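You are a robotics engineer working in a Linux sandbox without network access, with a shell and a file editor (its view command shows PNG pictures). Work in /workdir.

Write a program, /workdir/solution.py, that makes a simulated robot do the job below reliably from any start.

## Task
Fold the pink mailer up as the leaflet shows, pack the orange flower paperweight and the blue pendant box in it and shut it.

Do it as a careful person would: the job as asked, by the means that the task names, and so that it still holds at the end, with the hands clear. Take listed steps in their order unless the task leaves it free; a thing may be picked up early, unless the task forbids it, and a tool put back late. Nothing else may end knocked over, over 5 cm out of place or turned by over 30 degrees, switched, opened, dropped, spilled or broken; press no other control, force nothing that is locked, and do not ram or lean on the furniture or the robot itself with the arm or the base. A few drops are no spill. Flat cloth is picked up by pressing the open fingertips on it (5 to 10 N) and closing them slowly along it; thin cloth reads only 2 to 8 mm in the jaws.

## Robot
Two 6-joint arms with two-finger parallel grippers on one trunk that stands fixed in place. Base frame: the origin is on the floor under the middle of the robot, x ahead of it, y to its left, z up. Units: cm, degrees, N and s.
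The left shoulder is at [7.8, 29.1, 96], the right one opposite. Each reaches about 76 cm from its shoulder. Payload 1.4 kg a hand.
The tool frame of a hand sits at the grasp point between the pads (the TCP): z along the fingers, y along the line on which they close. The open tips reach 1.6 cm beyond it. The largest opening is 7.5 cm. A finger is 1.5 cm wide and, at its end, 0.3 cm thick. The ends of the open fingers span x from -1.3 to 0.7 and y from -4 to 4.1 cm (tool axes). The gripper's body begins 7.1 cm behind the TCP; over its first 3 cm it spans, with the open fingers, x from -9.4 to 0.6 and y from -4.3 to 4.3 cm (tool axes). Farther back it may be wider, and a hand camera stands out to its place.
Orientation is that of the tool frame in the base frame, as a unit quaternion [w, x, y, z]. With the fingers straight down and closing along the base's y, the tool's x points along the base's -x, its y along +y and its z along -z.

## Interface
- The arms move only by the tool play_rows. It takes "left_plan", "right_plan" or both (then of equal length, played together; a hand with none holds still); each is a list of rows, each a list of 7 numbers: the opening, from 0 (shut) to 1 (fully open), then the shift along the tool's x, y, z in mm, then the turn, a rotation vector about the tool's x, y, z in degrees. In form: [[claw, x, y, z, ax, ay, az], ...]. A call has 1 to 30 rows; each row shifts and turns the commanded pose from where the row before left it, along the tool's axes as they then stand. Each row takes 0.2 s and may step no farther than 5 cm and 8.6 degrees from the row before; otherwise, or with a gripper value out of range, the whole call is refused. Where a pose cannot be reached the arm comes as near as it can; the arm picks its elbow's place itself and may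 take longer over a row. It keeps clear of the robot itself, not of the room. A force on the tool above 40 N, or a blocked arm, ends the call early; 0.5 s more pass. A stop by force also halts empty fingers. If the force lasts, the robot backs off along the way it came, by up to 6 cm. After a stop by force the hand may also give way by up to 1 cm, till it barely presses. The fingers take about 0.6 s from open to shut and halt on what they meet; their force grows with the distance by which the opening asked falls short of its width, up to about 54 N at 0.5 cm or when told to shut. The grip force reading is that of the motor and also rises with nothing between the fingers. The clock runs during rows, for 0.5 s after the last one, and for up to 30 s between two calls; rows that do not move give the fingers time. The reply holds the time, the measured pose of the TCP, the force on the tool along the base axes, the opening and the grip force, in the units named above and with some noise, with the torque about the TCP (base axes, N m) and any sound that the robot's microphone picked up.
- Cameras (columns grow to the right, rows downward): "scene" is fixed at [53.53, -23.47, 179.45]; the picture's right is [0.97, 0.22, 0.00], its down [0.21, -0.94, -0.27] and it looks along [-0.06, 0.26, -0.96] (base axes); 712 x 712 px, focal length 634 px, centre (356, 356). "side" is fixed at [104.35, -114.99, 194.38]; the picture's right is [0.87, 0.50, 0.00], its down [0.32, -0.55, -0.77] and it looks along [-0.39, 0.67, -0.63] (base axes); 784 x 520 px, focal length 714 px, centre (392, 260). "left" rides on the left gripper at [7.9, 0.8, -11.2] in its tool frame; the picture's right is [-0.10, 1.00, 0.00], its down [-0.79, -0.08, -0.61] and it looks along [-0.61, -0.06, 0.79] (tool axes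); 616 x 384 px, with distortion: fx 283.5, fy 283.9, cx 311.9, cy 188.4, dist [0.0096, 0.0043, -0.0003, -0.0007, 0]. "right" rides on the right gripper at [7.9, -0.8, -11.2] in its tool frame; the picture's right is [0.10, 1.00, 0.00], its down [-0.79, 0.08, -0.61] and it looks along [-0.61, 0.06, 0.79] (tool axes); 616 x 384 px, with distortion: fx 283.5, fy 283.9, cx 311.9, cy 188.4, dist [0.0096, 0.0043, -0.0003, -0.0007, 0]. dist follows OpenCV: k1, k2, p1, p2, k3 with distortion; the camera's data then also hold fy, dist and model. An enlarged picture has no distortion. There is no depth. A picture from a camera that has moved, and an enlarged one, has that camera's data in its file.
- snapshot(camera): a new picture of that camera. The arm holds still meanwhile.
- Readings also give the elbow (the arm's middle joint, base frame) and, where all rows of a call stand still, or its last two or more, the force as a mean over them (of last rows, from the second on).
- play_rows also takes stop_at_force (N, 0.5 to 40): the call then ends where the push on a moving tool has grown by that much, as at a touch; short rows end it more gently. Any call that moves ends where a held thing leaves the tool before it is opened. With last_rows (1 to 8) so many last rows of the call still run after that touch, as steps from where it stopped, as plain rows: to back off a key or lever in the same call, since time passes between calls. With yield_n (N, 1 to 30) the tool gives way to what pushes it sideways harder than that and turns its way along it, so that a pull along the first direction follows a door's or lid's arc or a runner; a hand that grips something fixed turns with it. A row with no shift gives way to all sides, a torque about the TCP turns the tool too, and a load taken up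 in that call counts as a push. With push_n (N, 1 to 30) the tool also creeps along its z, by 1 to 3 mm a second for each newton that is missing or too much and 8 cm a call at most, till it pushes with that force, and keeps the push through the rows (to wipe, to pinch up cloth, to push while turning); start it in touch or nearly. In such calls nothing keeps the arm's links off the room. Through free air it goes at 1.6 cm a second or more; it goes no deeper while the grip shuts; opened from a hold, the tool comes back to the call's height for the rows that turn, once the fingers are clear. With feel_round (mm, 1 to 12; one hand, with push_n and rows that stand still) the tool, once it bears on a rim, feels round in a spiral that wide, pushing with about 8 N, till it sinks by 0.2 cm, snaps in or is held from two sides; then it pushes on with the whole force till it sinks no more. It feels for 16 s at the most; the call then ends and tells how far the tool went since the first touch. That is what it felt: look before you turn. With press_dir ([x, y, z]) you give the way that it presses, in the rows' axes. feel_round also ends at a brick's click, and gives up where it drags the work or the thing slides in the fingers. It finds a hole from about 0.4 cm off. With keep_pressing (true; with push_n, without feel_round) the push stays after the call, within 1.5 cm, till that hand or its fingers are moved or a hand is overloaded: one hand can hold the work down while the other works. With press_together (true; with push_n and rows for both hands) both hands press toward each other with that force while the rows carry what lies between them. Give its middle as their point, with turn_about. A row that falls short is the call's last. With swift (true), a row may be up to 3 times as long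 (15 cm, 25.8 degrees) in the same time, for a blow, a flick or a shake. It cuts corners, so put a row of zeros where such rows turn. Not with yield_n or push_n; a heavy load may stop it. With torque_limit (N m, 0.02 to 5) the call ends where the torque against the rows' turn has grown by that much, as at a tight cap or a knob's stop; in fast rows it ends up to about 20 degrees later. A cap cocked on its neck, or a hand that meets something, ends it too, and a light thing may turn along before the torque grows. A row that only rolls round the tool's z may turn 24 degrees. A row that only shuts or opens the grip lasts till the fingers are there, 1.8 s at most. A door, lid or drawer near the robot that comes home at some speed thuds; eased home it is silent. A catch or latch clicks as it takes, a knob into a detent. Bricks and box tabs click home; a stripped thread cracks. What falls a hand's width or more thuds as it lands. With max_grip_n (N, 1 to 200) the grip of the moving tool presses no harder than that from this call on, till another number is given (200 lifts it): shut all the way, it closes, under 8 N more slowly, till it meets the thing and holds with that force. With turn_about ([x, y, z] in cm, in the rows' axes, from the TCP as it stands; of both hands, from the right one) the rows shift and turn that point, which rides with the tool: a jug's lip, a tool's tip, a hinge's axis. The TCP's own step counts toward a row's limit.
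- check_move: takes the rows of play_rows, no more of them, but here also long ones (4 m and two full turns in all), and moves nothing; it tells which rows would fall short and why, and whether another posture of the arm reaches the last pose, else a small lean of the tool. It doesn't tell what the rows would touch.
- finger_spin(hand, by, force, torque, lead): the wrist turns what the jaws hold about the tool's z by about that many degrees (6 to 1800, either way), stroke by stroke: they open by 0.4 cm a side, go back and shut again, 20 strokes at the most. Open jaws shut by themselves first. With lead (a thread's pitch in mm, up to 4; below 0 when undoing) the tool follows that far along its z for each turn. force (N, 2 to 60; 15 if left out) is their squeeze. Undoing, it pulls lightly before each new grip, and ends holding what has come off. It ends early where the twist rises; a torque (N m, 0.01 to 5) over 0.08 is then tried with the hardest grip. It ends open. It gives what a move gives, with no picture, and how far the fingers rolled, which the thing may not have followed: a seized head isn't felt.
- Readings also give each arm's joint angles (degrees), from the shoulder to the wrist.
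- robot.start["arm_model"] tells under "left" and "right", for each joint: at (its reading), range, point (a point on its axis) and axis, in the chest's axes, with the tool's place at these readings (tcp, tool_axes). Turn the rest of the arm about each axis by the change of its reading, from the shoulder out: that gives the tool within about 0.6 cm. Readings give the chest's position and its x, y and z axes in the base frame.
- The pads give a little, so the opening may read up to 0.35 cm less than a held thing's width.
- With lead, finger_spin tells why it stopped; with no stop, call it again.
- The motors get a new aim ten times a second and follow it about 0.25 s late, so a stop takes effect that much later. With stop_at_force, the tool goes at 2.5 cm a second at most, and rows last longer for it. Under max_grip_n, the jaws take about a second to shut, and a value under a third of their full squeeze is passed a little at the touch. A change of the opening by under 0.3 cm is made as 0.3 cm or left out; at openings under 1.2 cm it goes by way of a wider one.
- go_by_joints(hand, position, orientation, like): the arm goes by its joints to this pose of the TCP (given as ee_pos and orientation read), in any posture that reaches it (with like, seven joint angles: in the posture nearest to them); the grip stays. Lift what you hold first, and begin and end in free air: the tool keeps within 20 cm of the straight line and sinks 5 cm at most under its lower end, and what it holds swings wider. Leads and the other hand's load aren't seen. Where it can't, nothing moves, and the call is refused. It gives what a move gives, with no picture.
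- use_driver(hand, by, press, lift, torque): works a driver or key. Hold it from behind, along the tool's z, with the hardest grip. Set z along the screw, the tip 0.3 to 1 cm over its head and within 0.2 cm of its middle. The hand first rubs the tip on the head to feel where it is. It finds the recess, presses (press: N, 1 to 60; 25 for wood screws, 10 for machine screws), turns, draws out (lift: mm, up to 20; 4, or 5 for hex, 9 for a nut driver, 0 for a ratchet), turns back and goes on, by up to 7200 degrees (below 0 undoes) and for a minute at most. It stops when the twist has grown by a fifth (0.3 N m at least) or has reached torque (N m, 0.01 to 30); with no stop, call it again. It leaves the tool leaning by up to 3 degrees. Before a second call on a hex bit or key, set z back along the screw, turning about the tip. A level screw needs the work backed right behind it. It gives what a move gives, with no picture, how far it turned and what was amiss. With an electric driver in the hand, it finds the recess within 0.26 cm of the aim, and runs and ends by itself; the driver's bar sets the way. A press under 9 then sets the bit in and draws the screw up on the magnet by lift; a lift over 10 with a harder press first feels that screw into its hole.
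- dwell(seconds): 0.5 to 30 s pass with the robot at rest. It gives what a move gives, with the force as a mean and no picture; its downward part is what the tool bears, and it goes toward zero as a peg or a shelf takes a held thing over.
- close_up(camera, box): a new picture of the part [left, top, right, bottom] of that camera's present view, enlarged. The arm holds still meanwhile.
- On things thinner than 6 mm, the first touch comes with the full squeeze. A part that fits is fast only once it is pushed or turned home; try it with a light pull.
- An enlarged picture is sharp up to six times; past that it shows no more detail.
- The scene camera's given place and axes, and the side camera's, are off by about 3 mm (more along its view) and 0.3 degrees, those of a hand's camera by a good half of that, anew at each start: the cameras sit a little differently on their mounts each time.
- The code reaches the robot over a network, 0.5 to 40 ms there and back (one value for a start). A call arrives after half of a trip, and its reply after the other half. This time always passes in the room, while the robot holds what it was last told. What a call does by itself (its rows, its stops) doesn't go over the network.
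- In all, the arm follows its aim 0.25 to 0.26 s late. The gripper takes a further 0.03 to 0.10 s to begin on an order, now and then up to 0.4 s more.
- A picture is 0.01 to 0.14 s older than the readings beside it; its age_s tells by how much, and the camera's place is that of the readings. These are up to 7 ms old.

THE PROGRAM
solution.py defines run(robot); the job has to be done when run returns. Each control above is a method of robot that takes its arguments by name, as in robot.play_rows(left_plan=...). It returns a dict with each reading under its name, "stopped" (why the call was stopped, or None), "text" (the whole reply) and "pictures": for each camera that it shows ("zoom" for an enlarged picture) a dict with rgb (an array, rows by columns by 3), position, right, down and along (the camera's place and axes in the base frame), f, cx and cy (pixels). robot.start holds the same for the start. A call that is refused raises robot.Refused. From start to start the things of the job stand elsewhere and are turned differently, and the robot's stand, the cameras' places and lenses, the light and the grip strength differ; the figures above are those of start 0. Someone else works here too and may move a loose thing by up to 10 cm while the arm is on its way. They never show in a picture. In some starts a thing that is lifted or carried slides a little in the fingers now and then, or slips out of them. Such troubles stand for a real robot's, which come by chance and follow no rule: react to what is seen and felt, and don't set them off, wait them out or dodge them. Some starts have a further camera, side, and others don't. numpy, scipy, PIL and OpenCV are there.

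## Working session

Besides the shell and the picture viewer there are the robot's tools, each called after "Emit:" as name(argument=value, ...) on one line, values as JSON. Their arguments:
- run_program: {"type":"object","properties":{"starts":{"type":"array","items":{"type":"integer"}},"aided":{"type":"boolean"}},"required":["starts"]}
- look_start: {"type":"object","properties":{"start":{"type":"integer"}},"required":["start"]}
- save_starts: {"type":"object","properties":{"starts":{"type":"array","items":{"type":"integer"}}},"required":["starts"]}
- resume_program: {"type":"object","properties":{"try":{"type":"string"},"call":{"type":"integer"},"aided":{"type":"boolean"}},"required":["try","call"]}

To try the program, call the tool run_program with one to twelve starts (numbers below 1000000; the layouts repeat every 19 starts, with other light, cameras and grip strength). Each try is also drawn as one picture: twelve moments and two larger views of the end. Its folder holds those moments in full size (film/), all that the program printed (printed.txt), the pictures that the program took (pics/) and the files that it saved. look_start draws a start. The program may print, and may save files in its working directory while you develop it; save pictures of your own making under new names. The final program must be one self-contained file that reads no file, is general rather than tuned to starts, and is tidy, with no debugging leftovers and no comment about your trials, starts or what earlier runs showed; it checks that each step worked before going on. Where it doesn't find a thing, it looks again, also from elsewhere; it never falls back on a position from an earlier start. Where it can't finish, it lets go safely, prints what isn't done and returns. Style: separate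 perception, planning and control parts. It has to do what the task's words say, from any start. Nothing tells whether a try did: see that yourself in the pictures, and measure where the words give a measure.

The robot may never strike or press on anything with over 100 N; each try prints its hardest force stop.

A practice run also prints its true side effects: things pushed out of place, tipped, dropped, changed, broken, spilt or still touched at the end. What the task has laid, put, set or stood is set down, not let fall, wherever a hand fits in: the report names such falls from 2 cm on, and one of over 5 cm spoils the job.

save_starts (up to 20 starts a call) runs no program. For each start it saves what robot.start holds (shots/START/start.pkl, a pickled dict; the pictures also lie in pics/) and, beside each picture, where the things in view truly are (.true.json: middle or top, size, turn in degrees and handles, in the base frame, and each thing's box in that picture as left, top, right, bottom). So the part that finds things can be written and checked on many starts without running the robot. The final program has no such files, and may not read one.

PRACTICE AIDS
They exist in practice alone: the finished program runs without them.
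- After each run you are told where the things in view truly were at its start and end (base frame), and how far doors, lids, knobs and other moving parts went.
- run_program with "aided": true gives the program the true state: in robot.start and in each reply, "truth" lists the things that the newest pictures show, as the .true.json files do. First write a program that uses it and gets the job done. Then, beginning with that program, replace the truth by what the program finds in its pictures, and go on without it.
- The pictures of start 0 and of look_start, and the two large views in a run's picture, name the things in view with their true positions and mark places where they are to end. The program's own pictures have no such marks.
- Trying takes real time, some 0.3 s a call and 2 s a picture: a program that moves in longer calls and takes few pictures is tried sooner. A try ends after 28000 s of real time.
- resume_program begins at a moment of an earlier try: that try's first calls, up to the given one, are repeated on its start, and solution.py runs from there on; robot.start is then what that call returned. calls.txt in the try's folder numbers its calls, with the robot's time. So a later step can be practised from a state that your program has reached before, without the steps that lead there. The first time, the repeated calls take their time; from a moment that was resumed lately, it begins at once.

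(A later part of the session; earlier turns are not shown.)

View /workdir/pics/mont0.png

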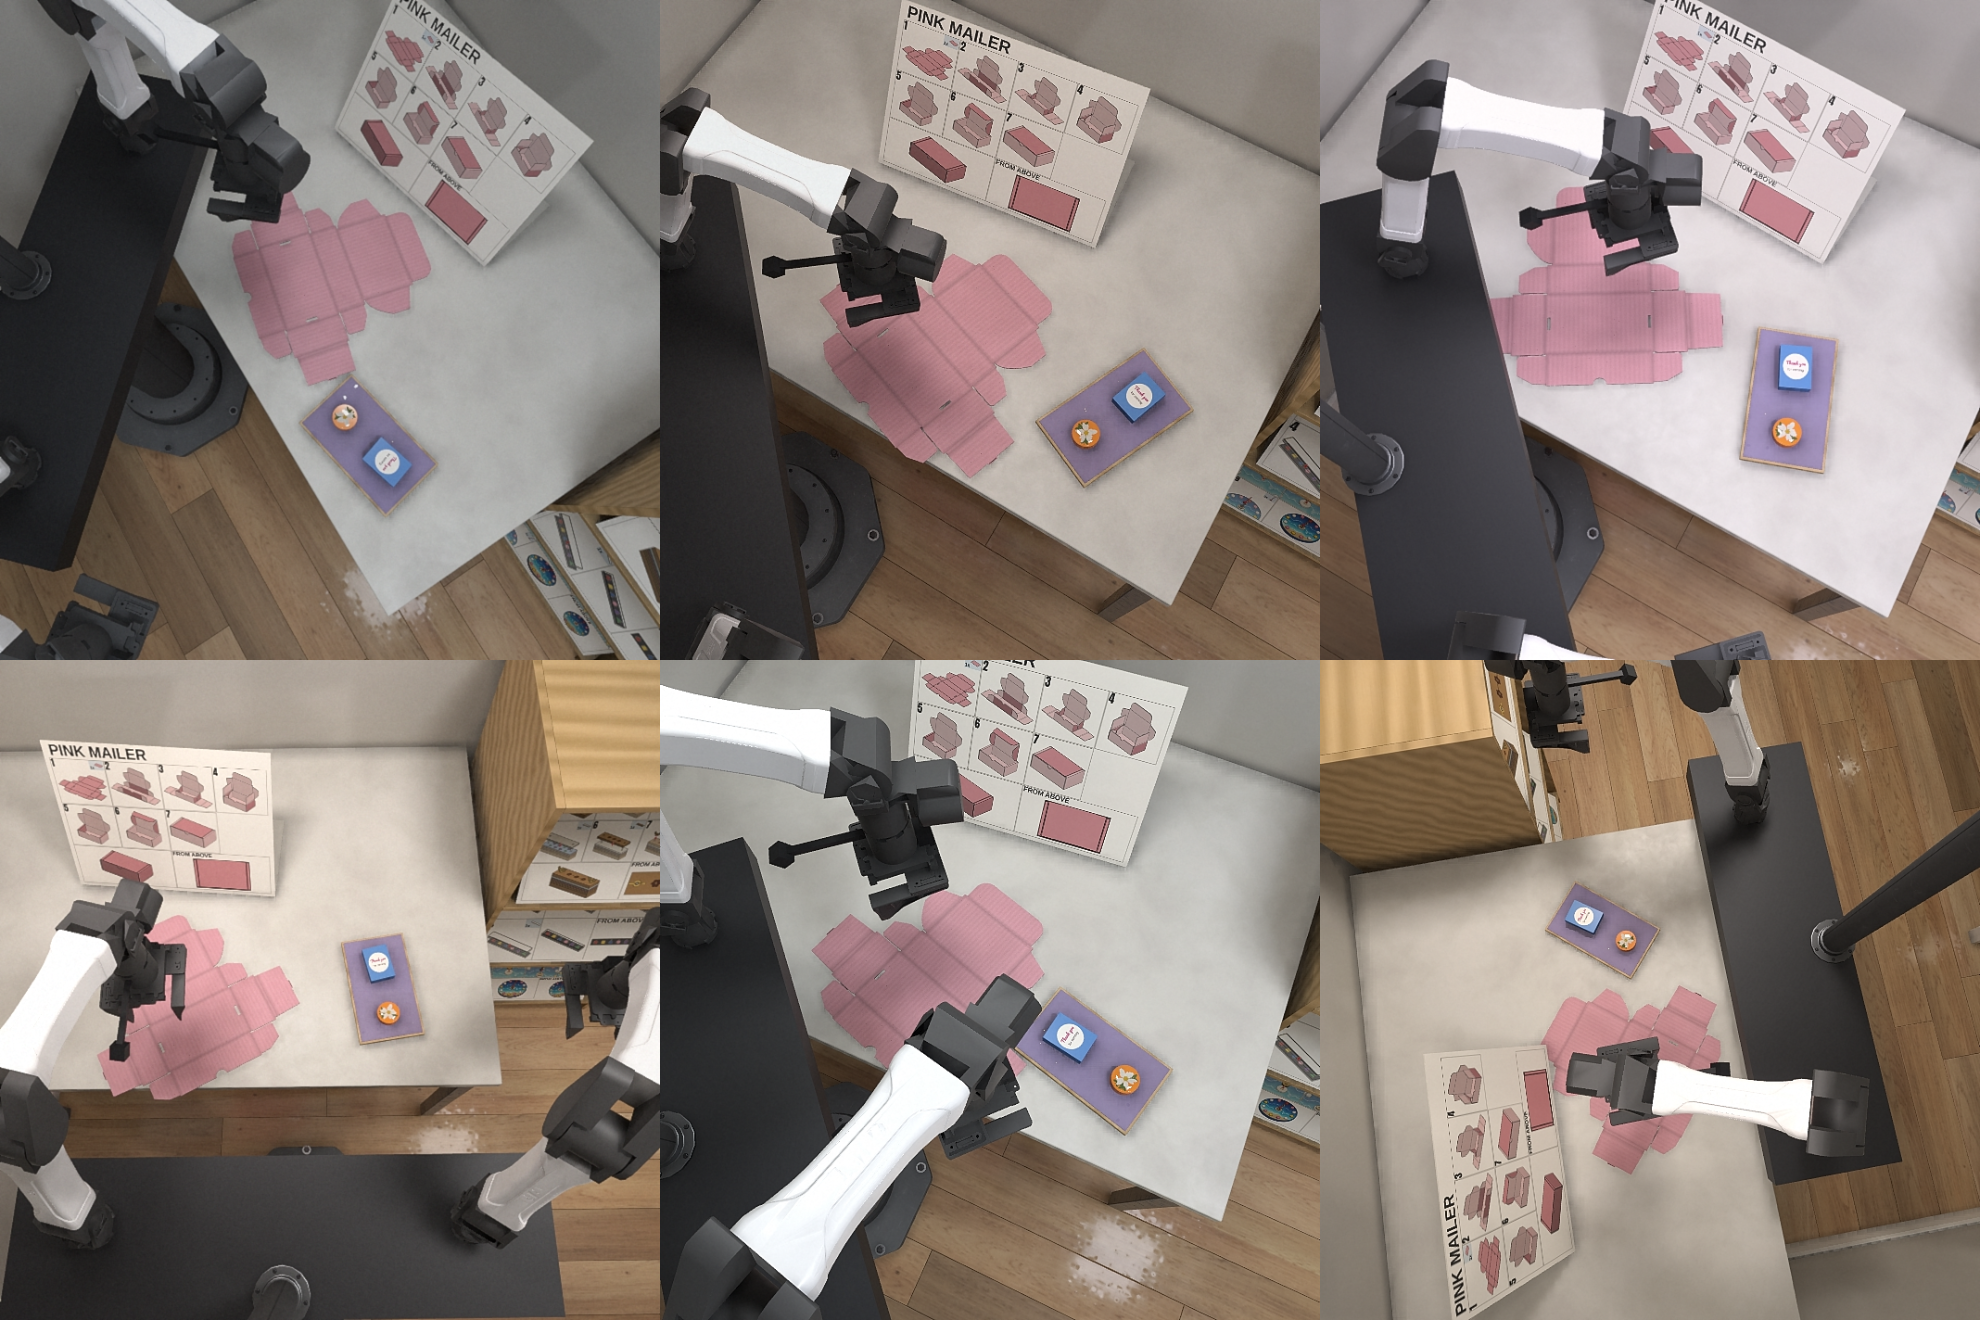

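View /workdir/pics/mont6.png

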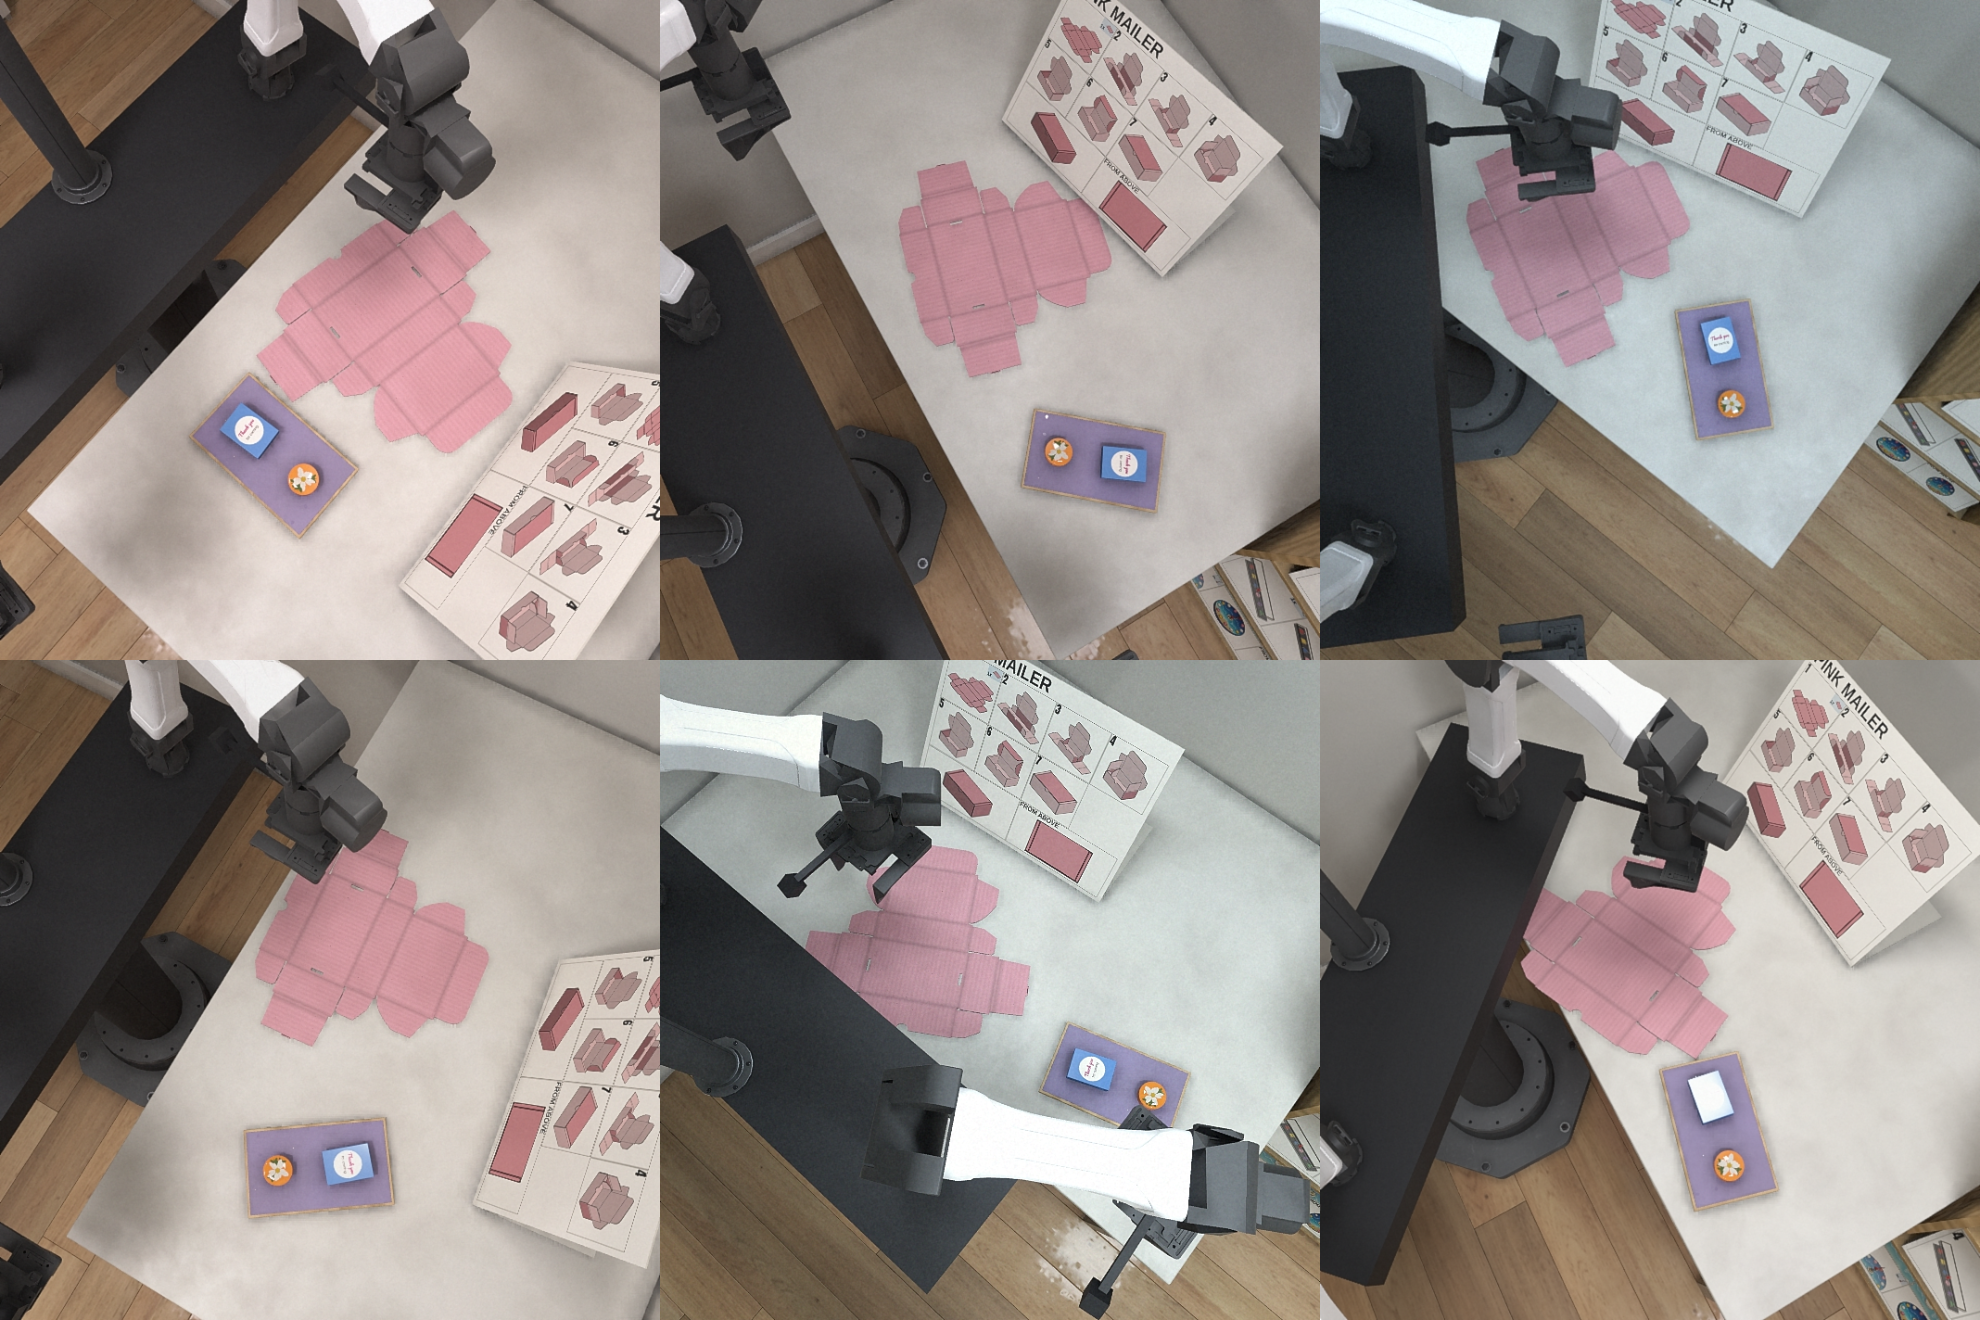

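View /workdir/pics/mont12.png

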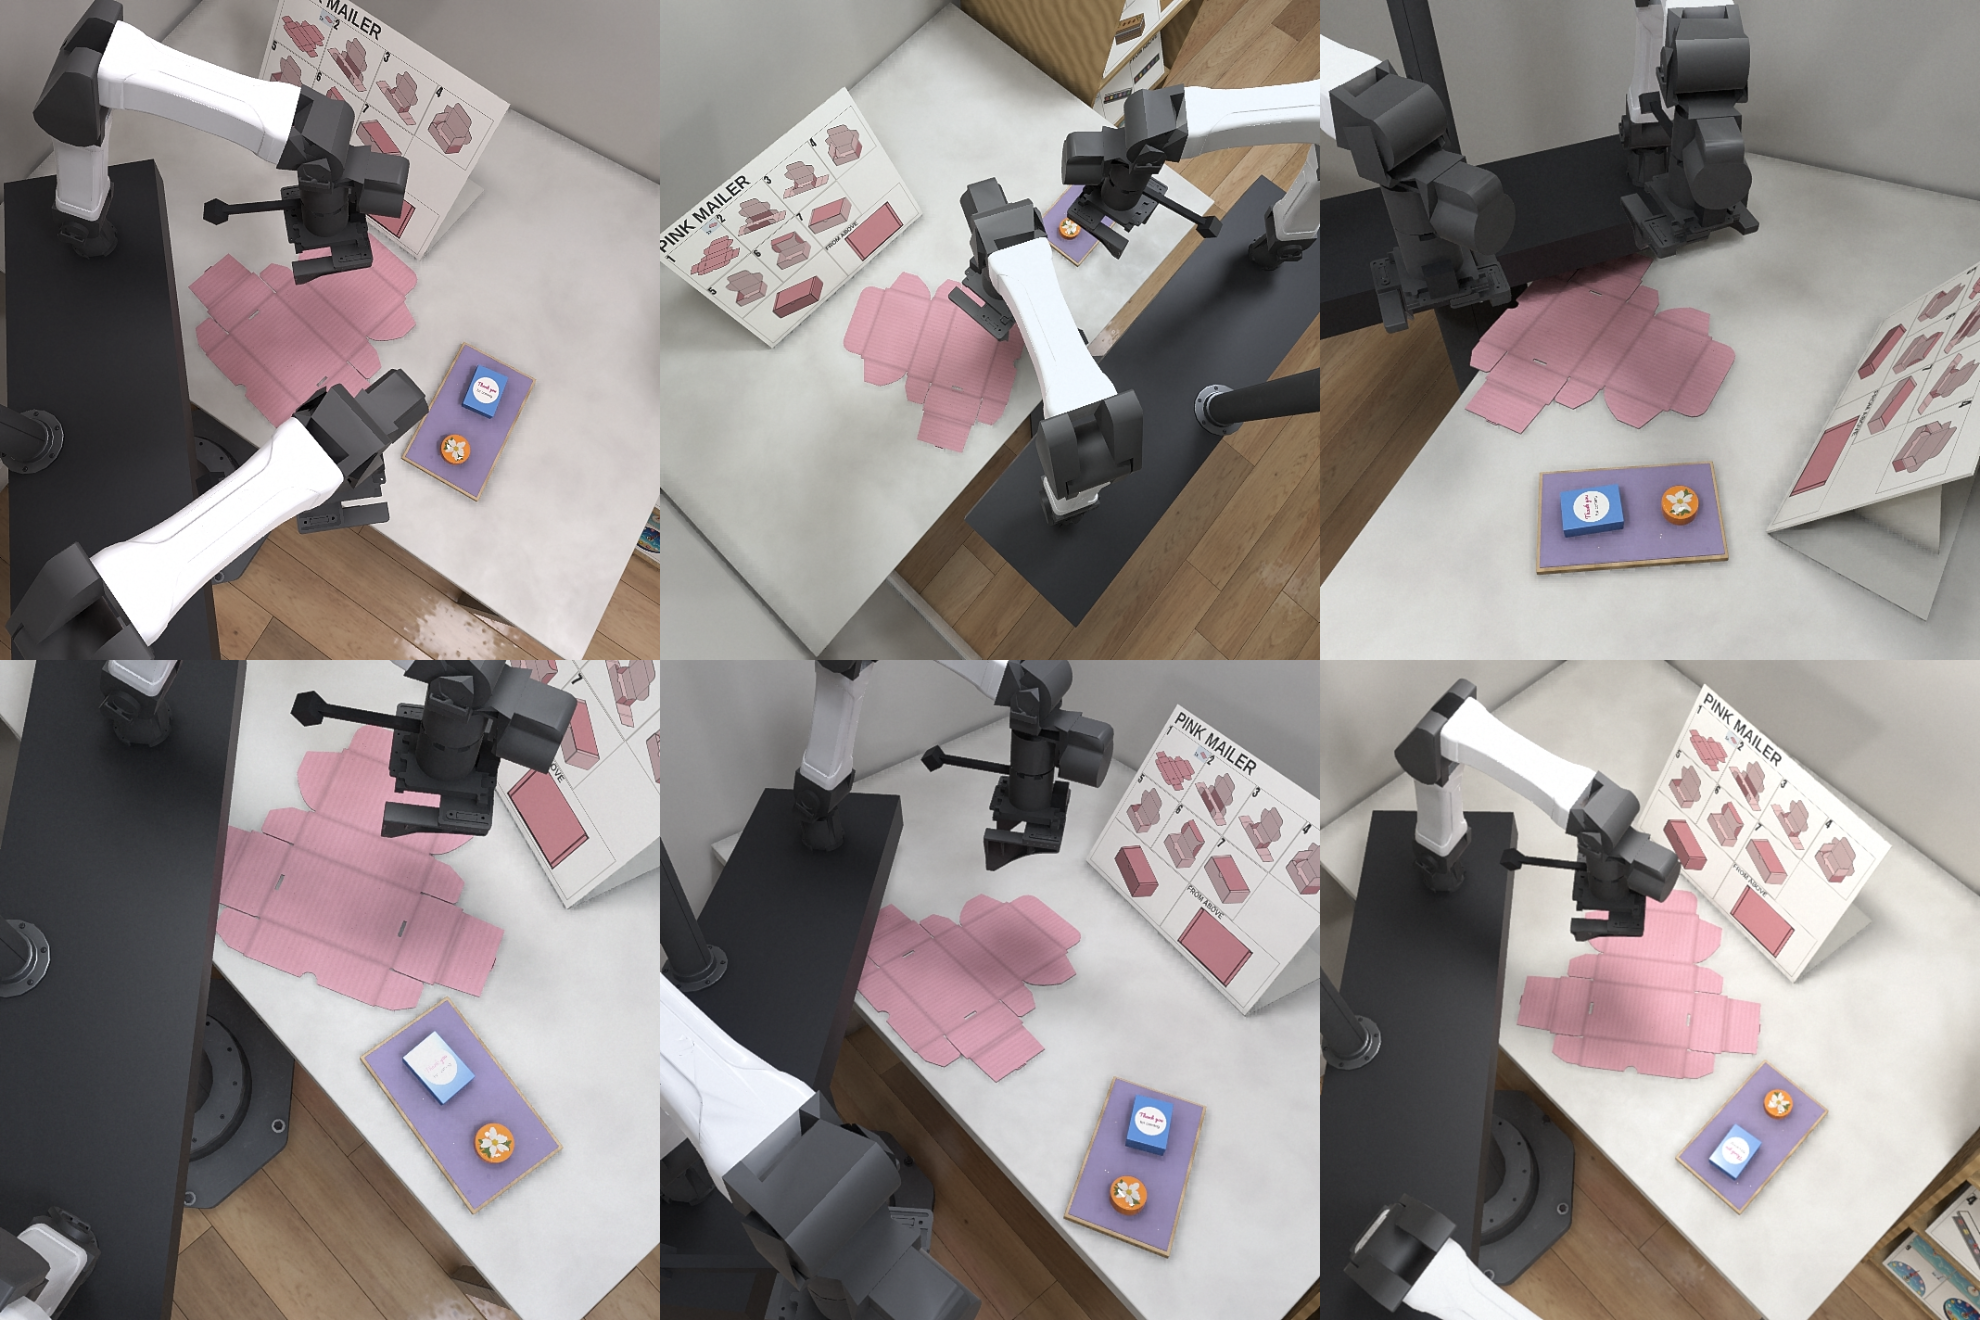

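```bash
cd /workdir; python3 -c "
import json,glob,pickle,numpy as np
for i in range(19):
    T={}
    for f in glob.glob(f'shots/{i}/pics/*.true.json'):
        for t in json.load(open(f))['things']: T[t['name']]=t
    d=pickle.load(open(f'shots/{i}/start.pkl','rb'))
    m=T.get('pink mailer');p=T.get('orange flower paperweight');b=T.get('blue pendant box')
    f=lambda t:(t['centre'],t['size'],t['yaw']) if t else None
    print(i,f(m),f(p),f(b),len(T),list(d['pictures']),d['pictures']['scene']['position'],d['pictures']['scene']['f'],d['chest position'], d['arm_model']['left']['point'][0])
    if i==0: names=set(T)
    names|=set(T)
print(names)
"
```

```text
0 ([39.1, 13.8, 74.1], [17.6, 10.3, 0.3], -58.0) ([53.4, -9.9, 76.2], [4.4, 4.4, 2.2], -124.0) ([62.1, -15.8, 76.1], [5.0, 7.0, 2.0], -119.0) 16 ['scene', 'right', 'left', 'side'] [ 53.53 -23.47 179.45] 633.9 [-0.0, -0.01, 96.0] [6.0, 30.0, -4.09]
1 ([38.4, 5.9, 74.1], [17.6, 10.3, 0.3], -64.0) ([62.3, -12.0, 76.2], [4.4, 4.4, 2.2], -70.0) ([72.1, -8.4, 76.1], [5.0, 7.0, 2.0], -65.0) 16 ['scene', 'right', 'left', 'side'] [ 38.67 -44.25 213.96] 978.1 [-0.0, -0.01, 95.99] [6.0, 30.0, -4.09]
2 ([32.1, 16.1, 74.1], [17.6, 10.3, 0.3], -15.0) ([55.0, -10.1, 76.2], [4.4, 4.4, 2.2], -26.0) ([59.6, -0.7, 76.1], [5.0, 7.0, 2.0], -21.0) 16 ['scene', 'right', 'left', 'side'] [ 26.   -35.86 212.74] 978.1 [0.0, -0.01, 96.01] [6.0, 30.0, -4.09]
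3 ([41.2, 17.9, 74.1], [17.6, 10.3, 0.3], -63.0) ([43.4, -19.4, 76.2], [4.4, 4.4, 2.2], -81.0) ([53.8, -17.8, 76.1], [5.0, 7.0, 2.0], -76.0) 16 ['scene', 'right', 'left', 'side'] [ 11.86  -7.57 185.75] 623.1 [-0.01, -0.0, 96.0] [6.0, 30.0, -4.09]
4 ([33.0, 10.8, 74.1], [17.6, 10.3, 0.3], -62.0) ([59.1, -12.7, 76.2], [4.4, 4.4, 2.2], 30.0) ([53.8, -3.6, 76.1], [5.0, 7.0, 2.0], 35.0) 16 ['scene', 'right', 'left', 'side'] [ 32.66 -24.53 171.58] 675.8 [-0.0, 0.0, 95.98] [6.0, 30.0, -4.09]
5 ([34.5, 20.2, 74.2], [17.6, 10.3, 0.3], -128.0) ([35.7, -9.7, 76.2], [4.4, 4.4, 2.2], -130.0) ([43.7, -16.4, 76.1], [5.0, 7.0, 2.0], -125.0) 16 ['scene', 'right', 'left', 'side'] [ 35.89  18.35 187.5 ] 566.6 [-0.01, 0.0, 96.02] [6.0, 30.0, -4.09]
6 ([38.7, 16.0, 74.1], [17.6, 10.3, 0.3], -102.0) ([47.7, -12.1, 76.2], [4.4, 4.4, 2.2], 88.0) ([37.2, -11.8, 76.1], [5.0, 7.0, 2.0], 93.0) 16 ['scene', 'right', 'left', 'side'] [ 55.37 -15.2  178.49] 751.8 [-0.0, -0.0, 95.99] [6.0, 30.0, -4.09]
7 ([48.6, 22.3, 74.2], [17.6, 10.3, 0.3], -105.0) ([45.6, -13.9, 76.2], [4.4, 4.4, 2.2], -130.0) ([53.6, -20.6, 76.1], [5.0, 7.0, 2.0], -125.0) 10 ['scene', 'right', 'left', 'side'] [ 31.43 -17.31 185.52] 724.1 [0.0, 0.01, 96.0] [6.0, 30.0, -4.09]
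8 ([32.8, 13.3, 74.1], [17.6, 10.3, 0.3], -72.0) ([60.9, -16.5, 76.2], [4.4, 4.4, 2.2], 2.0) ([60.5, -6.0, 76.1], [5.0, 7.0, 2.0], 7.0) 16 ['scene', 'right', 'left', 'side'] [ 46.95 -17.47 179.82] 678.9 [0.01, -0.01, 96.0] [6.0, 30.0, -4.09]
9 ([41.8, 21.4, 74.1], [17.6, 10.3, 0.3], -86.0) ([52.8, -17.4, 76.2], [4.4, 4.4, 2.2], -56.0) ([61.5, -11.5, 76.1], [5.0, 7.0, 2.0], -51.0) 16 ['scene', 'right', 'left', 'side'] [ 60.4  -14.56 182.5 ] 740.2 [-0.01, -0.0, 96.01] [6.0, 30.0, -4.09]
10 ([26.6, -7.8, 74.1], [17.6, 10.3, 0.3], -60.0) ([35.5, -51.9, 76.2], [4.4, 4.4, 2.2], 17.0) ([32.5, -41.9, 76.1], [5.0, 7.0, 2.0], 22.0) 16 ['scene', 'right', 'left', 'side'] [  8.76 -39.99 175.14] 656.7 [0.01, 0.01, 96.0] [6.0, 30.0, -4.09]
11 ([31.3, 11.8, 74.1], [17.6, 10.3, 0.3], -20.0) ([57.3, -14.4, 76.2], [4.4, 4.4, 2.2], 30.0) ([52.1, -5.3, 76.1], [5.0, 7.0, 2.0], 35.0) 16 ['scene', 'right', 'left', 'side'] [ 49.23 -30.22 181.53] 751.2 [-0.01, 0.01, 95.99] [6.0, 30.0, -4.09]
12 ([32.3, 10.8, 74.1], [17.6, 10.3, 0.3], -57.0) ([54.6, -11.0, 76.2], [4.4, 4.4, 2.2], -41.0) ([61.6, -3.1, 76.1], [5.0, 7.0, 2.0], -36.0) 16 ['scene', 'right', 'left', 'side'] [ 32.98 -23.59 172.51] 676.8 [-0.02, -0.01, 95.99] [6.0, 30.0, -4.09]
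13 ([37.1, 20.0, 74.1], [17.6, 10.3, 0.3], -64.0) ([38.8, -13.4, 76.2], [4.4, 4.4, 2.2], -178.0) ([39.1, -23.9, 76.1], [5.0, 7.0, 2.0], -173.0) 16 ['scene', 'right', 'left', 'side'] [ 20.05  33.25 175.84] 549.1 [-0.01, -0.0, 96.0] [6.0, 30.0, -4.09]
14 ([22.6, 9.7, 74.1], [17.6, 10.3, 0.3], -50.0) ([57.6, 11.7, 76.2], [4.4, 4.4, 2.2], 161.0) ([54.2, 1.8, 76.1], [5.0, 7.0, 2.0], 166.0) 16 ['scene', 'right', 'left', 'side'] [ 93.37  -8.47 149.26] 735.1 [0.0, 0.02, 95.98] [6.0, 30.0, -4.09]
15 ([30.5, 13.3, 74.1], [17.6, 10.3, 0.3], -18.0) ([49.9, -14.7, 76.2], [4.4, 4.4, 2.2], 39.0) ([43.3, -6.6, 76.1], [5.0, 7.0, 2.0], 44.0) 16 ['scene', 'right', 'left', 'side'] [ 32.36 -26.99 179.14] 978.1 [0.01, -0.0, 96.01] [6.0, 30.0, -4.09]
16 ([27.0, 10.5, 74.1], [17.6, 10.3, 0.3], -46.0) ([55.2, -23.0, 76.2], [4.4, 4.4, 2.2], -17.0) ([58.3, -13.0, 76.1], [5.0, 7.0, 2.0], -12.0) 16 ['scene', 'right', 'left', 'side'] [ 42.05 -62.73 159.22] 779.6 [0.02, -0.02, 95.99] [6.0, 30.0, -4.09]
17 ([38.3, 10.7, 74.1], [17.6, 10.3, 0.3], -7.0) ([60.4, -5.4, 76.2], [4.4, 4.4, 2.2], 138.0) ([53.4, -13.3, 76.1], [5.0, 7.0, 2.0], 143.0) 16 ['scene', 'right', 'left', 'side'] [ 40.54 -52.75 211.34] 978.1 [-0.03, 0.0, 95.99] [6.0, 30.0, -4.09]
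18 ([46.5, 23.8, 74.1], [17.6, 10.3, 0.3], -114.0) ([49.0, -13.9, 76.2], [4.4, 4.4, 2.2], -143.0) ([55.3, -22.3, 76.1], [5.0, 7.0, 2.0], -138.0) 16 ['scene', 'right', 'left', 'side'] [ 32.28 -11.7  184.34] 807.9 [-0.01, 0.02, 96.0] [6.0, 30.0, -4.09]
{'pink mailer right outer wall', 'pink mailer right front ear', 'pink mailer front wall', 'pink mailer right inner wall', 'pink mailer left front ear', 'pink mailer left inner wall', 'pink mailer left back ear', 'orange flower paperweight', 'pink mailer', 'pink mailer right lid wing', 'pink mailer right wall top', 'pink mailer inside', 'purple gift board', 'pink mailer left lid wing', 'pink mailer left wall top', 'pink mailer tuck flap', 'pink mailer right back ear', 'pink mailer back wall', 'pink mailer lid', 'blue pendant box', 'pink mailer left outer wall'}
```

```bash
cd /workdir; python3 -c "
import json,glob,pickle,numpy as np,collections
A=collections.defaultdict(list)
for i in range(19):
    T={}
    for f in glob.glob(f'shots/{i}/pics/*.true.json'):
        for t in json.load(open(f))['things']: T[t['name']]=t
    m=T['pink mailer']; c=np.array(m['centre']); a=np.radians(m['yaw'])
    R=np.array([[np.cos(a),-np.sin(a),0],[np.sin(a),np.cos(a),0],[0,0,1]])
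    for n,t in T.items():
        if 'pivot' in t:
            A[n].append(np.r_[(np.array(t['centre'])-c)@R,(np.array(t['pivot'])-c)@R,np.array(t['axis'])@R,t['now'],t['shut_open'], (np.array(t.get('handles',[c])[0])-c)@R])
    if 'pink mailer inside' in T: A['inside'].append((np.array(T['pink mailer inside']['top'])-c)@R)
    if 'purple gift board' in T: print(i,T['purple gift board'])
np.set_printoptions(precision=2,suppress=True,linewidth=200)
for n in sorted(A): print(n.ljust(30),len(A[n]),np.mean(A[n],0), np.std(A[n],0).max().round(2))
"
cat > solution.py <<'E'
import numpy as np, cv2, pickle
def run(robot):
    print([k for k in robot.start], dir(robot))
    print(robot.start.get('truth'))
    r=robot.close_up(camera='scene',box=[235,0,535,270])
    print(r['text'])
    for k,b in enumerate([[240,20,340,120],[300,40,400,140],[360,60,460,160],[430,75,530,175],[235,70,335,170],[290,90,390,190],[350,110,450,210],[340,160,480,270]]):
        r=robot.close_up(camera='scene',box=b)
    r=robot.close_up(camera='scene',box=[160,260,440,530])
    r=robot.close_up(camera='scene',box=[250,380,400,530])
    r=robot.close_up(camera='scene',box=[300,260,440,410])
    print({k:v for k,v in r['pictures']['zoom'].items() if k!='rgb'}, r['pictures']['zoom']['rgb'].shape)
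E
```

```text
7 {'name': 'purple gift board', 'centre': [50.2, -17.8, 74.5], 'size': [13.0, 22.0, 1.1], 'yaw': -130.0, 'tilt': 0, 'foot_top_z': [74.0, 75.1], 'box': [-10, 204, 38, 283]}
13 {'name': 'purple gift board', 'centre': [38.9, -19.4, 74.5], 'size': [13.0, 22.0, 1.1], 'yaw': -178.0, 'tilt': 0, 'foot_top_z': [74.0, 75.1], 'box': [-10, 86, 173, 189]}
inside                         19 [-0.01  0.4   0.19] 0.04
pink mailer back wall          18 [ 0.01  7.83  0.   -0.01  5.15  0.    1.   -0.    0.    0.   90.    0.    0.    0.    0.  ] 0.06
pink mailer front wall         18 [ 0.01 -7.77  0.    0.01 -5.15  0.   -1.    0.    0.    0.   90.    0.    0.    0.    0.  ] 0.06
pink mailer left back ear      18 [-10.72   7.66  -0.01  -8.49   7.88  -0.01   0.     1.     0.     0.    90.     0.   -12.43   7.27  -0.01] 0.09
pink mailer left front ear     13 [-10.72  -7.66  -0.01  -8.47  -7.86   0.     0.     1.     0.     0.    90.     0.   -12.43  -7.25  -0.01] 0.1
pink mailer left inner wall    12 [-17.36   0.02   0.   -14.81   0.01   0.     0.     1.     0.     0.    90.     0.   -19.22   0.01   0.  ] 0.12
pink mailer left lid wing      13 [ -9.63  15.52   0.    -7.71  15.27   0.     0.     1.     0.     0.    90.     0.   -11.3   16.59   0.  ] 0.1
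pink mailer left outer wall    18 [-11.49  -0.     0.    -8.82   0.01   0.     0.     1.     0.     0.    90.     0.     0.     0.     0.  ] 0.08
pink mailer left wall top      16 [-14.46  -0.     0.   -14.12  -0.     0.     0.     1.     0.     0.    90.     0.     0.     0.     0.  ] 0.1
pink mailer lid                13 [-0.02 15.44 -0.01 -0.01 10.46  0.    1.    0.    0.    0.   90.    0.    0.    0.    0.  ] 0.1
pink mailer right back ear     17 [10.74  7.68  0.    8.49  7.88  0.   -0.   -1.    0.    0.   90.    0.   12.44  7.3   0.  ] 0.08
pink mailer right front ear    13 [10.73 -7.65  0.    8.5  -7.87  0.   -0.   -1.    0.    0.   90.    0.   12.44 -7.28  0.  ] 0.07
pink mailer right inner wall   10 [17.39  0.01  0.   14.81  0.    0.   -0.   -1.    0.    0.   90.    0.   19.23  0.    0.  ] 0.12
pink mailer right lid wing     7 [ 9.61 15.5   0.    7.69 15.27  0.   -0.   -1.    0.    0.   90.    0.   11.29 16.6   0.  ] 0.1
pink mailer right outer wall   16 [11.5   0.    0.    8.86  0.01  0.   -0.   -1.    0.    0.   90.    0.    0.    0.    0.  ] 0.07
pink mailer right wall top     13 [14.5  -0.    0.   14.13  0.    0.   -0.   -1.    0.    0.   90.    0.    0.    0.    0.  ] 0.08
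pink mailer tuck flap          5 [-0.01 22.71  0.   -0.02 20.42  0.    1.    0.    0.    0.   90.    0.   -0.04 24.22  0.  ] 0.13
```

Emit:
run_program(starts=[1], aided=true)

```text
start 1: the program ran to its end; ended at 0 s after 12 calls; force stops 0; side effects: none; picture: runs/002_start1/film.png
truly, at the start (base frame, cm): pink mailer middle [38.4, 5.9, 74.1], turned -64.0 degrees; orange flower paperweight middle [62.3, -12.0, 76.2], turned -70.0 degrees; pink mailer inside top [38.8, 6.1, 74.3], turned -64.0 degrees; blue pendant box middle [72.1, -8.4, 76.1], turned -65.0 degrees; pink mailer left front ear middle [26.8, 12.2, 74.1], turned to -0.0 degrees (shut 90.0, open 0.0); pink mailer left outer wall middle [33.4, 16.3, 74.1], turned to -0.0 degrees (shut 90.0, open 0.0); pink mailer left wall top middle [32.1, 18.9, 74.1], turned to -0.0 degrees (shut 90.0, open 0.0); pink mailer front wall middle [31.4, 2.5, 74.1], turned to 0.0 degrees (shut 90.0, open 0.0); pink mailer left inner wall middle [30.8, 21.6, 74.1], turned to -0.0 degrees (shut 90.0, open 0.0); pink mailer left back ear middle [40.6, 18.9, 74.1], turned to 0.0 degrees (shut 90.0, open 0.0); pink mailer back wall middle [45.5, 9.3, 74.1], turned to -0.0 degrees (shut 90.0, open 0.0); pink mailer right front ear middle [36.2, -7.1, 74.1], turned to -0.0 degrees (shut 90.0, open 0.0); pink mailer left lid wing middle [48.2, 21.4, 74.1], turned to 0.0 degrees (shut 90.0, open 0.0); pink mailer right outer wall middle [43.5, -4.4, 74.1], turned to -0.0 degrees (shut 90.0, open 0.0); pink mailer lid middle [52.3, 12.7, 74.1], turned to -0.0 degrees (shut 90.0, open 0.0); pink mailer right back ear middle [50.0, -0.4, 74.1], turned to 0.0 degrees (shut 90.0, open 0.0)
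truly, at the end (base frame, cm): pink mailer middle [38.4, 5.9, 74.1], turned -64.0 degrees; orange flower paperweight middle [62.3, -12.0, 76.2], turned -70.0 degrees; pink mailer inside top [38.8, 6.1, 74.3], turned -64.0 degrees; blue pendant box middle [72.1, -8.4, 76.1], turned -65.0 degrees; pink mailer left front ear middle [26.8, 12.2, 74.1], turned to -0.0 degrees (shut 90.0, open 0.0); pink mailer left outer wall middle [33.4, 16.3, 74.1], turned to -0.0 degrees (shut 90.0, open 0.0); pink mailer left wall top middle [32.1, 18.9, 74.1], turned to -0.0 degrees (shut 90.0, open 0.0); pink mailer front wall middle [31.4, 2.5, 74.1], turned to 0.0 degrees (shut 90.0, open 0.0); pink mailer left inner wall middle [30.8, 21.6, 74.1], turned to -0.0 degrees (shut 90.0, open 0.0); pink mailer left back ear middle [40.6, 18.9, 74.1], turned to 0.0 degrees (shut 90.0, open 0.0); pink mailer back wall middle [45.5, 9.3, 74.1], turned to -0.0 degrees (shut 90.0, open 0.0); pink mailer right front ear middle [36.2, -7.1, 74.1], turned to -0.0 degrees (shut 90.0, open 0.0); pink mailer left lid wing middle [48.2, 21.4, 74.1], turned to 0.0 degrees (shut 90.0, open 0.0); pink mailer right outer wall middle [43.5, -4.4, 74.1], turned to -0.0 degrees (shut 90.0, open 0.0); pink mailer lid middle [52.3, 12.7, 74.1], turned to -0.0 degrees (shut 90.0, open 0.0); pink mailer right back ear middle [50.0, -0.4, 74.1], turned to 0.0 degrees (shut 90.0, open 0.0)
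truly, parts that move: pink mailer left front ear turns from 90 (shut) to 0 (open) degrees: -0 at the start, -0 to -0 on the way, -0 at the end; pink mailer left outer wall turns from 90 (shut) to 0 (open) degrees: -0 at the start, -0 to -0 on the way, -0 at the end; pink mailer left wall top turns from 90 (shut) to 0 (open) degrees: -0 at the start, -0 to -0 on the way, -0 at the end; pink mailer front wall turns from 90 (shut) to 0 (open) degrees: 0 at the start, 0 to 0 on the way, 0 at the end; pink mailer left inner wall turns from 90 (shut) to 0 (open) degrees: -0 at the start, -0 to -0 on the way, -0 at the end; pink mailer left back ear turns from 90 (shut) to 0 (open) degrees: 0 at the start, 0 to 0 on the way, 0 at the end; pink mailer back wall turns from 90 (shut) to 0 (open) degrees: -0 at the start, -0 to -0 on the way, -0 at the end; pink mailer right front ear turns from 90 (shut) to 0 (open) degrees: -0 at the start, -0 to -0 on the way, -0 at the end
6, 10.1, 74.1], 'now': -0.0, 'shut_open': [90.0, 0.0]}, {'name': 'pink mailer left outer wall', 'centre': [33.4, 16.3, 74.1], 'moves': 'turns', 'axis': [0.9, 0.44, 0.0], 'pivot': [34.6, 13.9, 74.1], 'now': -0.0, 'shut_open': [90.0, 0.0]}, {'name': 'pink mailer left wall top', 'centre': [32.1, 18.9, 74.1], 'moves': 'turns', 'axis': [0.9, 0.44, 0.0], 'pivot': [32.2, 18.6, 74.1], 'now': -0.0, 'shut_open': [90.0, 0.0]}, {'name': 'pink mailer front wall', 'centre': [31.4, 2.5, 74.1], 'moves': 'turns', 'axis': [-0.44, 0.9, 0.0], 'pivot': [33.8, 3.7, 74.1], 'now': 0.0, 'shut_open': [90.0, 0.0]}, {'name': 'pink mailer left inner wall', 'centre': [30.8, 21.6, 74.1], 'handles': [[30.0, 23.2, 74.1]], 'moves': 'turns', 'axis': [0.9, 0.44, 0.0], 'pivot': [31.9, 19.2, 74.1], 'now': -0.0, 'shut_open': [90.0, 0.0]}, {'name':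 'pink mailer left back ear', 'centre': [40.6, 18.9, 74.1], 'handles': [[39.5, 20.3, 74.1]], 'moves': 'turns', 'axis': [0.9, 0.44, 0.0], 'pivot': [41.8, 17.0, 74.1], 'now': 0.0, 'shut_open': [90.0, 0.0]}, {'name': 'pink mailer back wall', 'centre': [45.5, 9.3, 74.1], 'moves': 'turns', 'axis': [0.44, -0.9, 0.0], 'pivot': [43.1, 8.2, 74.1], 'now': -0.0, 'shut_open': [90.0, 0.0]}, {'name': 'pink mailer right front ear', 'centre': [36.2, -7.1, 74.1], 'handles': [[37.3, -8.4, 74.1]], 'moves': 'turns', 'axis': [-0.9, -0.44, 0.0], 'pivot': [35.1, -5.2, 74.1], 'now': -0.0, 'shut_open': [90.0, 0.0]}, {'name': 'pink mailer left lid wing', 'centre': [48.2, 21.4, 74.1], 'handles': [[48.4, 23.3, 74.1]], 'moves': 'turns', 'axis': [0.9, 0.44, 0.0], 'pivot': [48.8, 19.5, 74.1], 'now': 0.0, 'shut_open': [90.0, 0.0]}, {'name': 'pink mailer right outer wall', 'centre': [43.5, -4.4, 74.1], 'moves': 'turns', 'axis': [-0.9, -0.44, 0.0], 'pivot': [42.3, -2.0, 74.1], 'now': -0.0, 'shut_open': [90.0, 0.0]}, {'name': 'pink mailer lid', 'centre': [52.3, 12.7, 74.1], 'moves': 'turns', 'axis': [0.44, -0.9, 0.0], 'pivot': [47.8, 10.5, 74.1], 'now': -0.0, 'shut_open': [90.0, 0.0]}, {'name': 'pink mailer right back ear', 'centre': [50.0, -0.4, 74.1], 'handles': [[50.4, -2.1, 74.1]], 'moves': 'turns', 'axis': [-0.9, -0.44, 0.0], 'pivot': [49.2, 1.7, 74.1], 'now': 0.0, 'shut_open': [90.0, 0.0]}]
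2.37 times; it has an f, cx and cy of its own
{'position': array([ 38.67, -44.25, 213.96]), 'right': array([ 0.9698, -0.2438,  0.    ]), 'down': array([-0.2267, -0.902 , -0.3673]), 'along': array([ 0.0895,  0.3562, -0.9301]), 'f': 4642.7, 'cx': 289.5, 'cy': 455.7, 'age_s': 0.057} (712, 712, 3)
```

```bash
cd /workdir; ls -R runs/002_start1; cat runs/002_start1/calls.txt; head -c 1500 runs/002_start1/printed.txt; python3 -c "
import cv2,glob,numpy as np
fs=sorted(glob.glob('runs/002_start1/pics/*zoom*.png'))
ims=[cv2.resize(cv2.imread(f),(500,500)) for f in fs[1:9]]
cv2.imwrite('pics/leaf.png',np.vstack([np.hstack(ims[:4]),np.hstack(ims[4:])]))
"
```

```text
runs/002_start1:
calls.txt
film
film.png
pics
printed.txt
solution.py

runs/002_start1/film:
00_0s.png
01_0s.png
02_0s.png
03_0s.png
04_0s.png
05_0s.png
06_0s.png
07_0s.png
08_0s.png
09_0s.png
10_0s.png
11_0s.png

runs/002_start1/pics:
000_left.json
000_left.png
000_right.json
000_right.png
000_scene.json
000_scene.png
000_side.json
000_side.png
001_zoom.json
001_zoom.png
002_zoom.json
002_zoom.png
003_zoom.json
003_zoom.png
004_zoom.json
004_zoom.png
005_zoom.json
005_zoom.png
006_zoom.json
006_zoom.png
007_zoom.json
007_zoom.png
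008_zoom.json
008_zoom.png
009_zoom.json
009_zoom.png
010_zoom.json
010_zoom.png
011_zoom.json
011_zoom.png
012_zoom.json
012_zoom.png
1 0.1 s close_up
2 0.1 s close_up
3 0.1 s close_up
4 0.1 s close_up
5 0.2 s close_up
6 0.2 s close_up
7 0.2 s close_up
8 0.3 s close_up
9 0.3 s close_up
10 0.3 s close_up
11 0.3 s close_up
12 0.4 s close_up
['stopped', 'text', 'time_s', 'left_ee_pos', 'left_orientation', 'left_ft_force', 'left_moment', 'left_finger_gap', 'left_gripper_force', 'left_joint angles', 'left_elbow', 'right_ee_pos', 'right_orientation', 'right_ft_force', 'right_moment', 'right_finger_gap', 'right_gripper_force', 'right_joint angles', 'right_elbow', 'chest position', 'chest axes', 'truth', 'pictures', 'arm_model'] ['Refused', '__class__', '__copy__', '__deepcopy__', '__delattr__', '__dict__', '__dir__', '__doc__', '__eq__', '__firstlineno__', '__format__', '__ge__', '__getattr__', '__getattribute__', '__getstate__', '__gt__', '__hash__', '__init__', '__init_subclass__', '__le__', '__lt__', '__module__', '__ne__', '__new__', '__reduce__', '__reduce_ex__', '__repr__', '__setattr__', '__sizeof__', '__static_attributes__', '__str__', '__subclasshook__', '__weakref__', '_answer', '_n', 'start']
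[{'name': 'pink mailer', 'centre': [38.4, 5.9, 74.1], 'size': [17.6, 10.3, 0.3], 'yaw': -64.0, 'tilt': 0, 'foot_top_z': [74.0, 74.3]}, {'name': 'orange flower paperweight', 'centre': [62.3, -12.0, 76.2], 'size': [4.4, 4.4, 2.2], 'yaw': -70.0, 'tilt': 0, 'foot_top_z': [75.1, 77.3]}, {'name': 'pink mailer inside', 'top': [38.8, 6.1, 74.3], 'size': [13.2, 7.6], 'yaw': -64.0}, {'name': 'blue pendant box', 'centre': [72.1, -8.4, 76.1], 'size': [5.0, 7.0, 2.0], 'yaw': -65.0, 'tilt': 0, 'foot_top_z': [75.1, 77.1]}, {'name': 'pink mailer left front ear', 'centre': [26.8, 12.2, 74.1], 'handles': [[26.4, 13.9, 74.1]], 'moves': 
```

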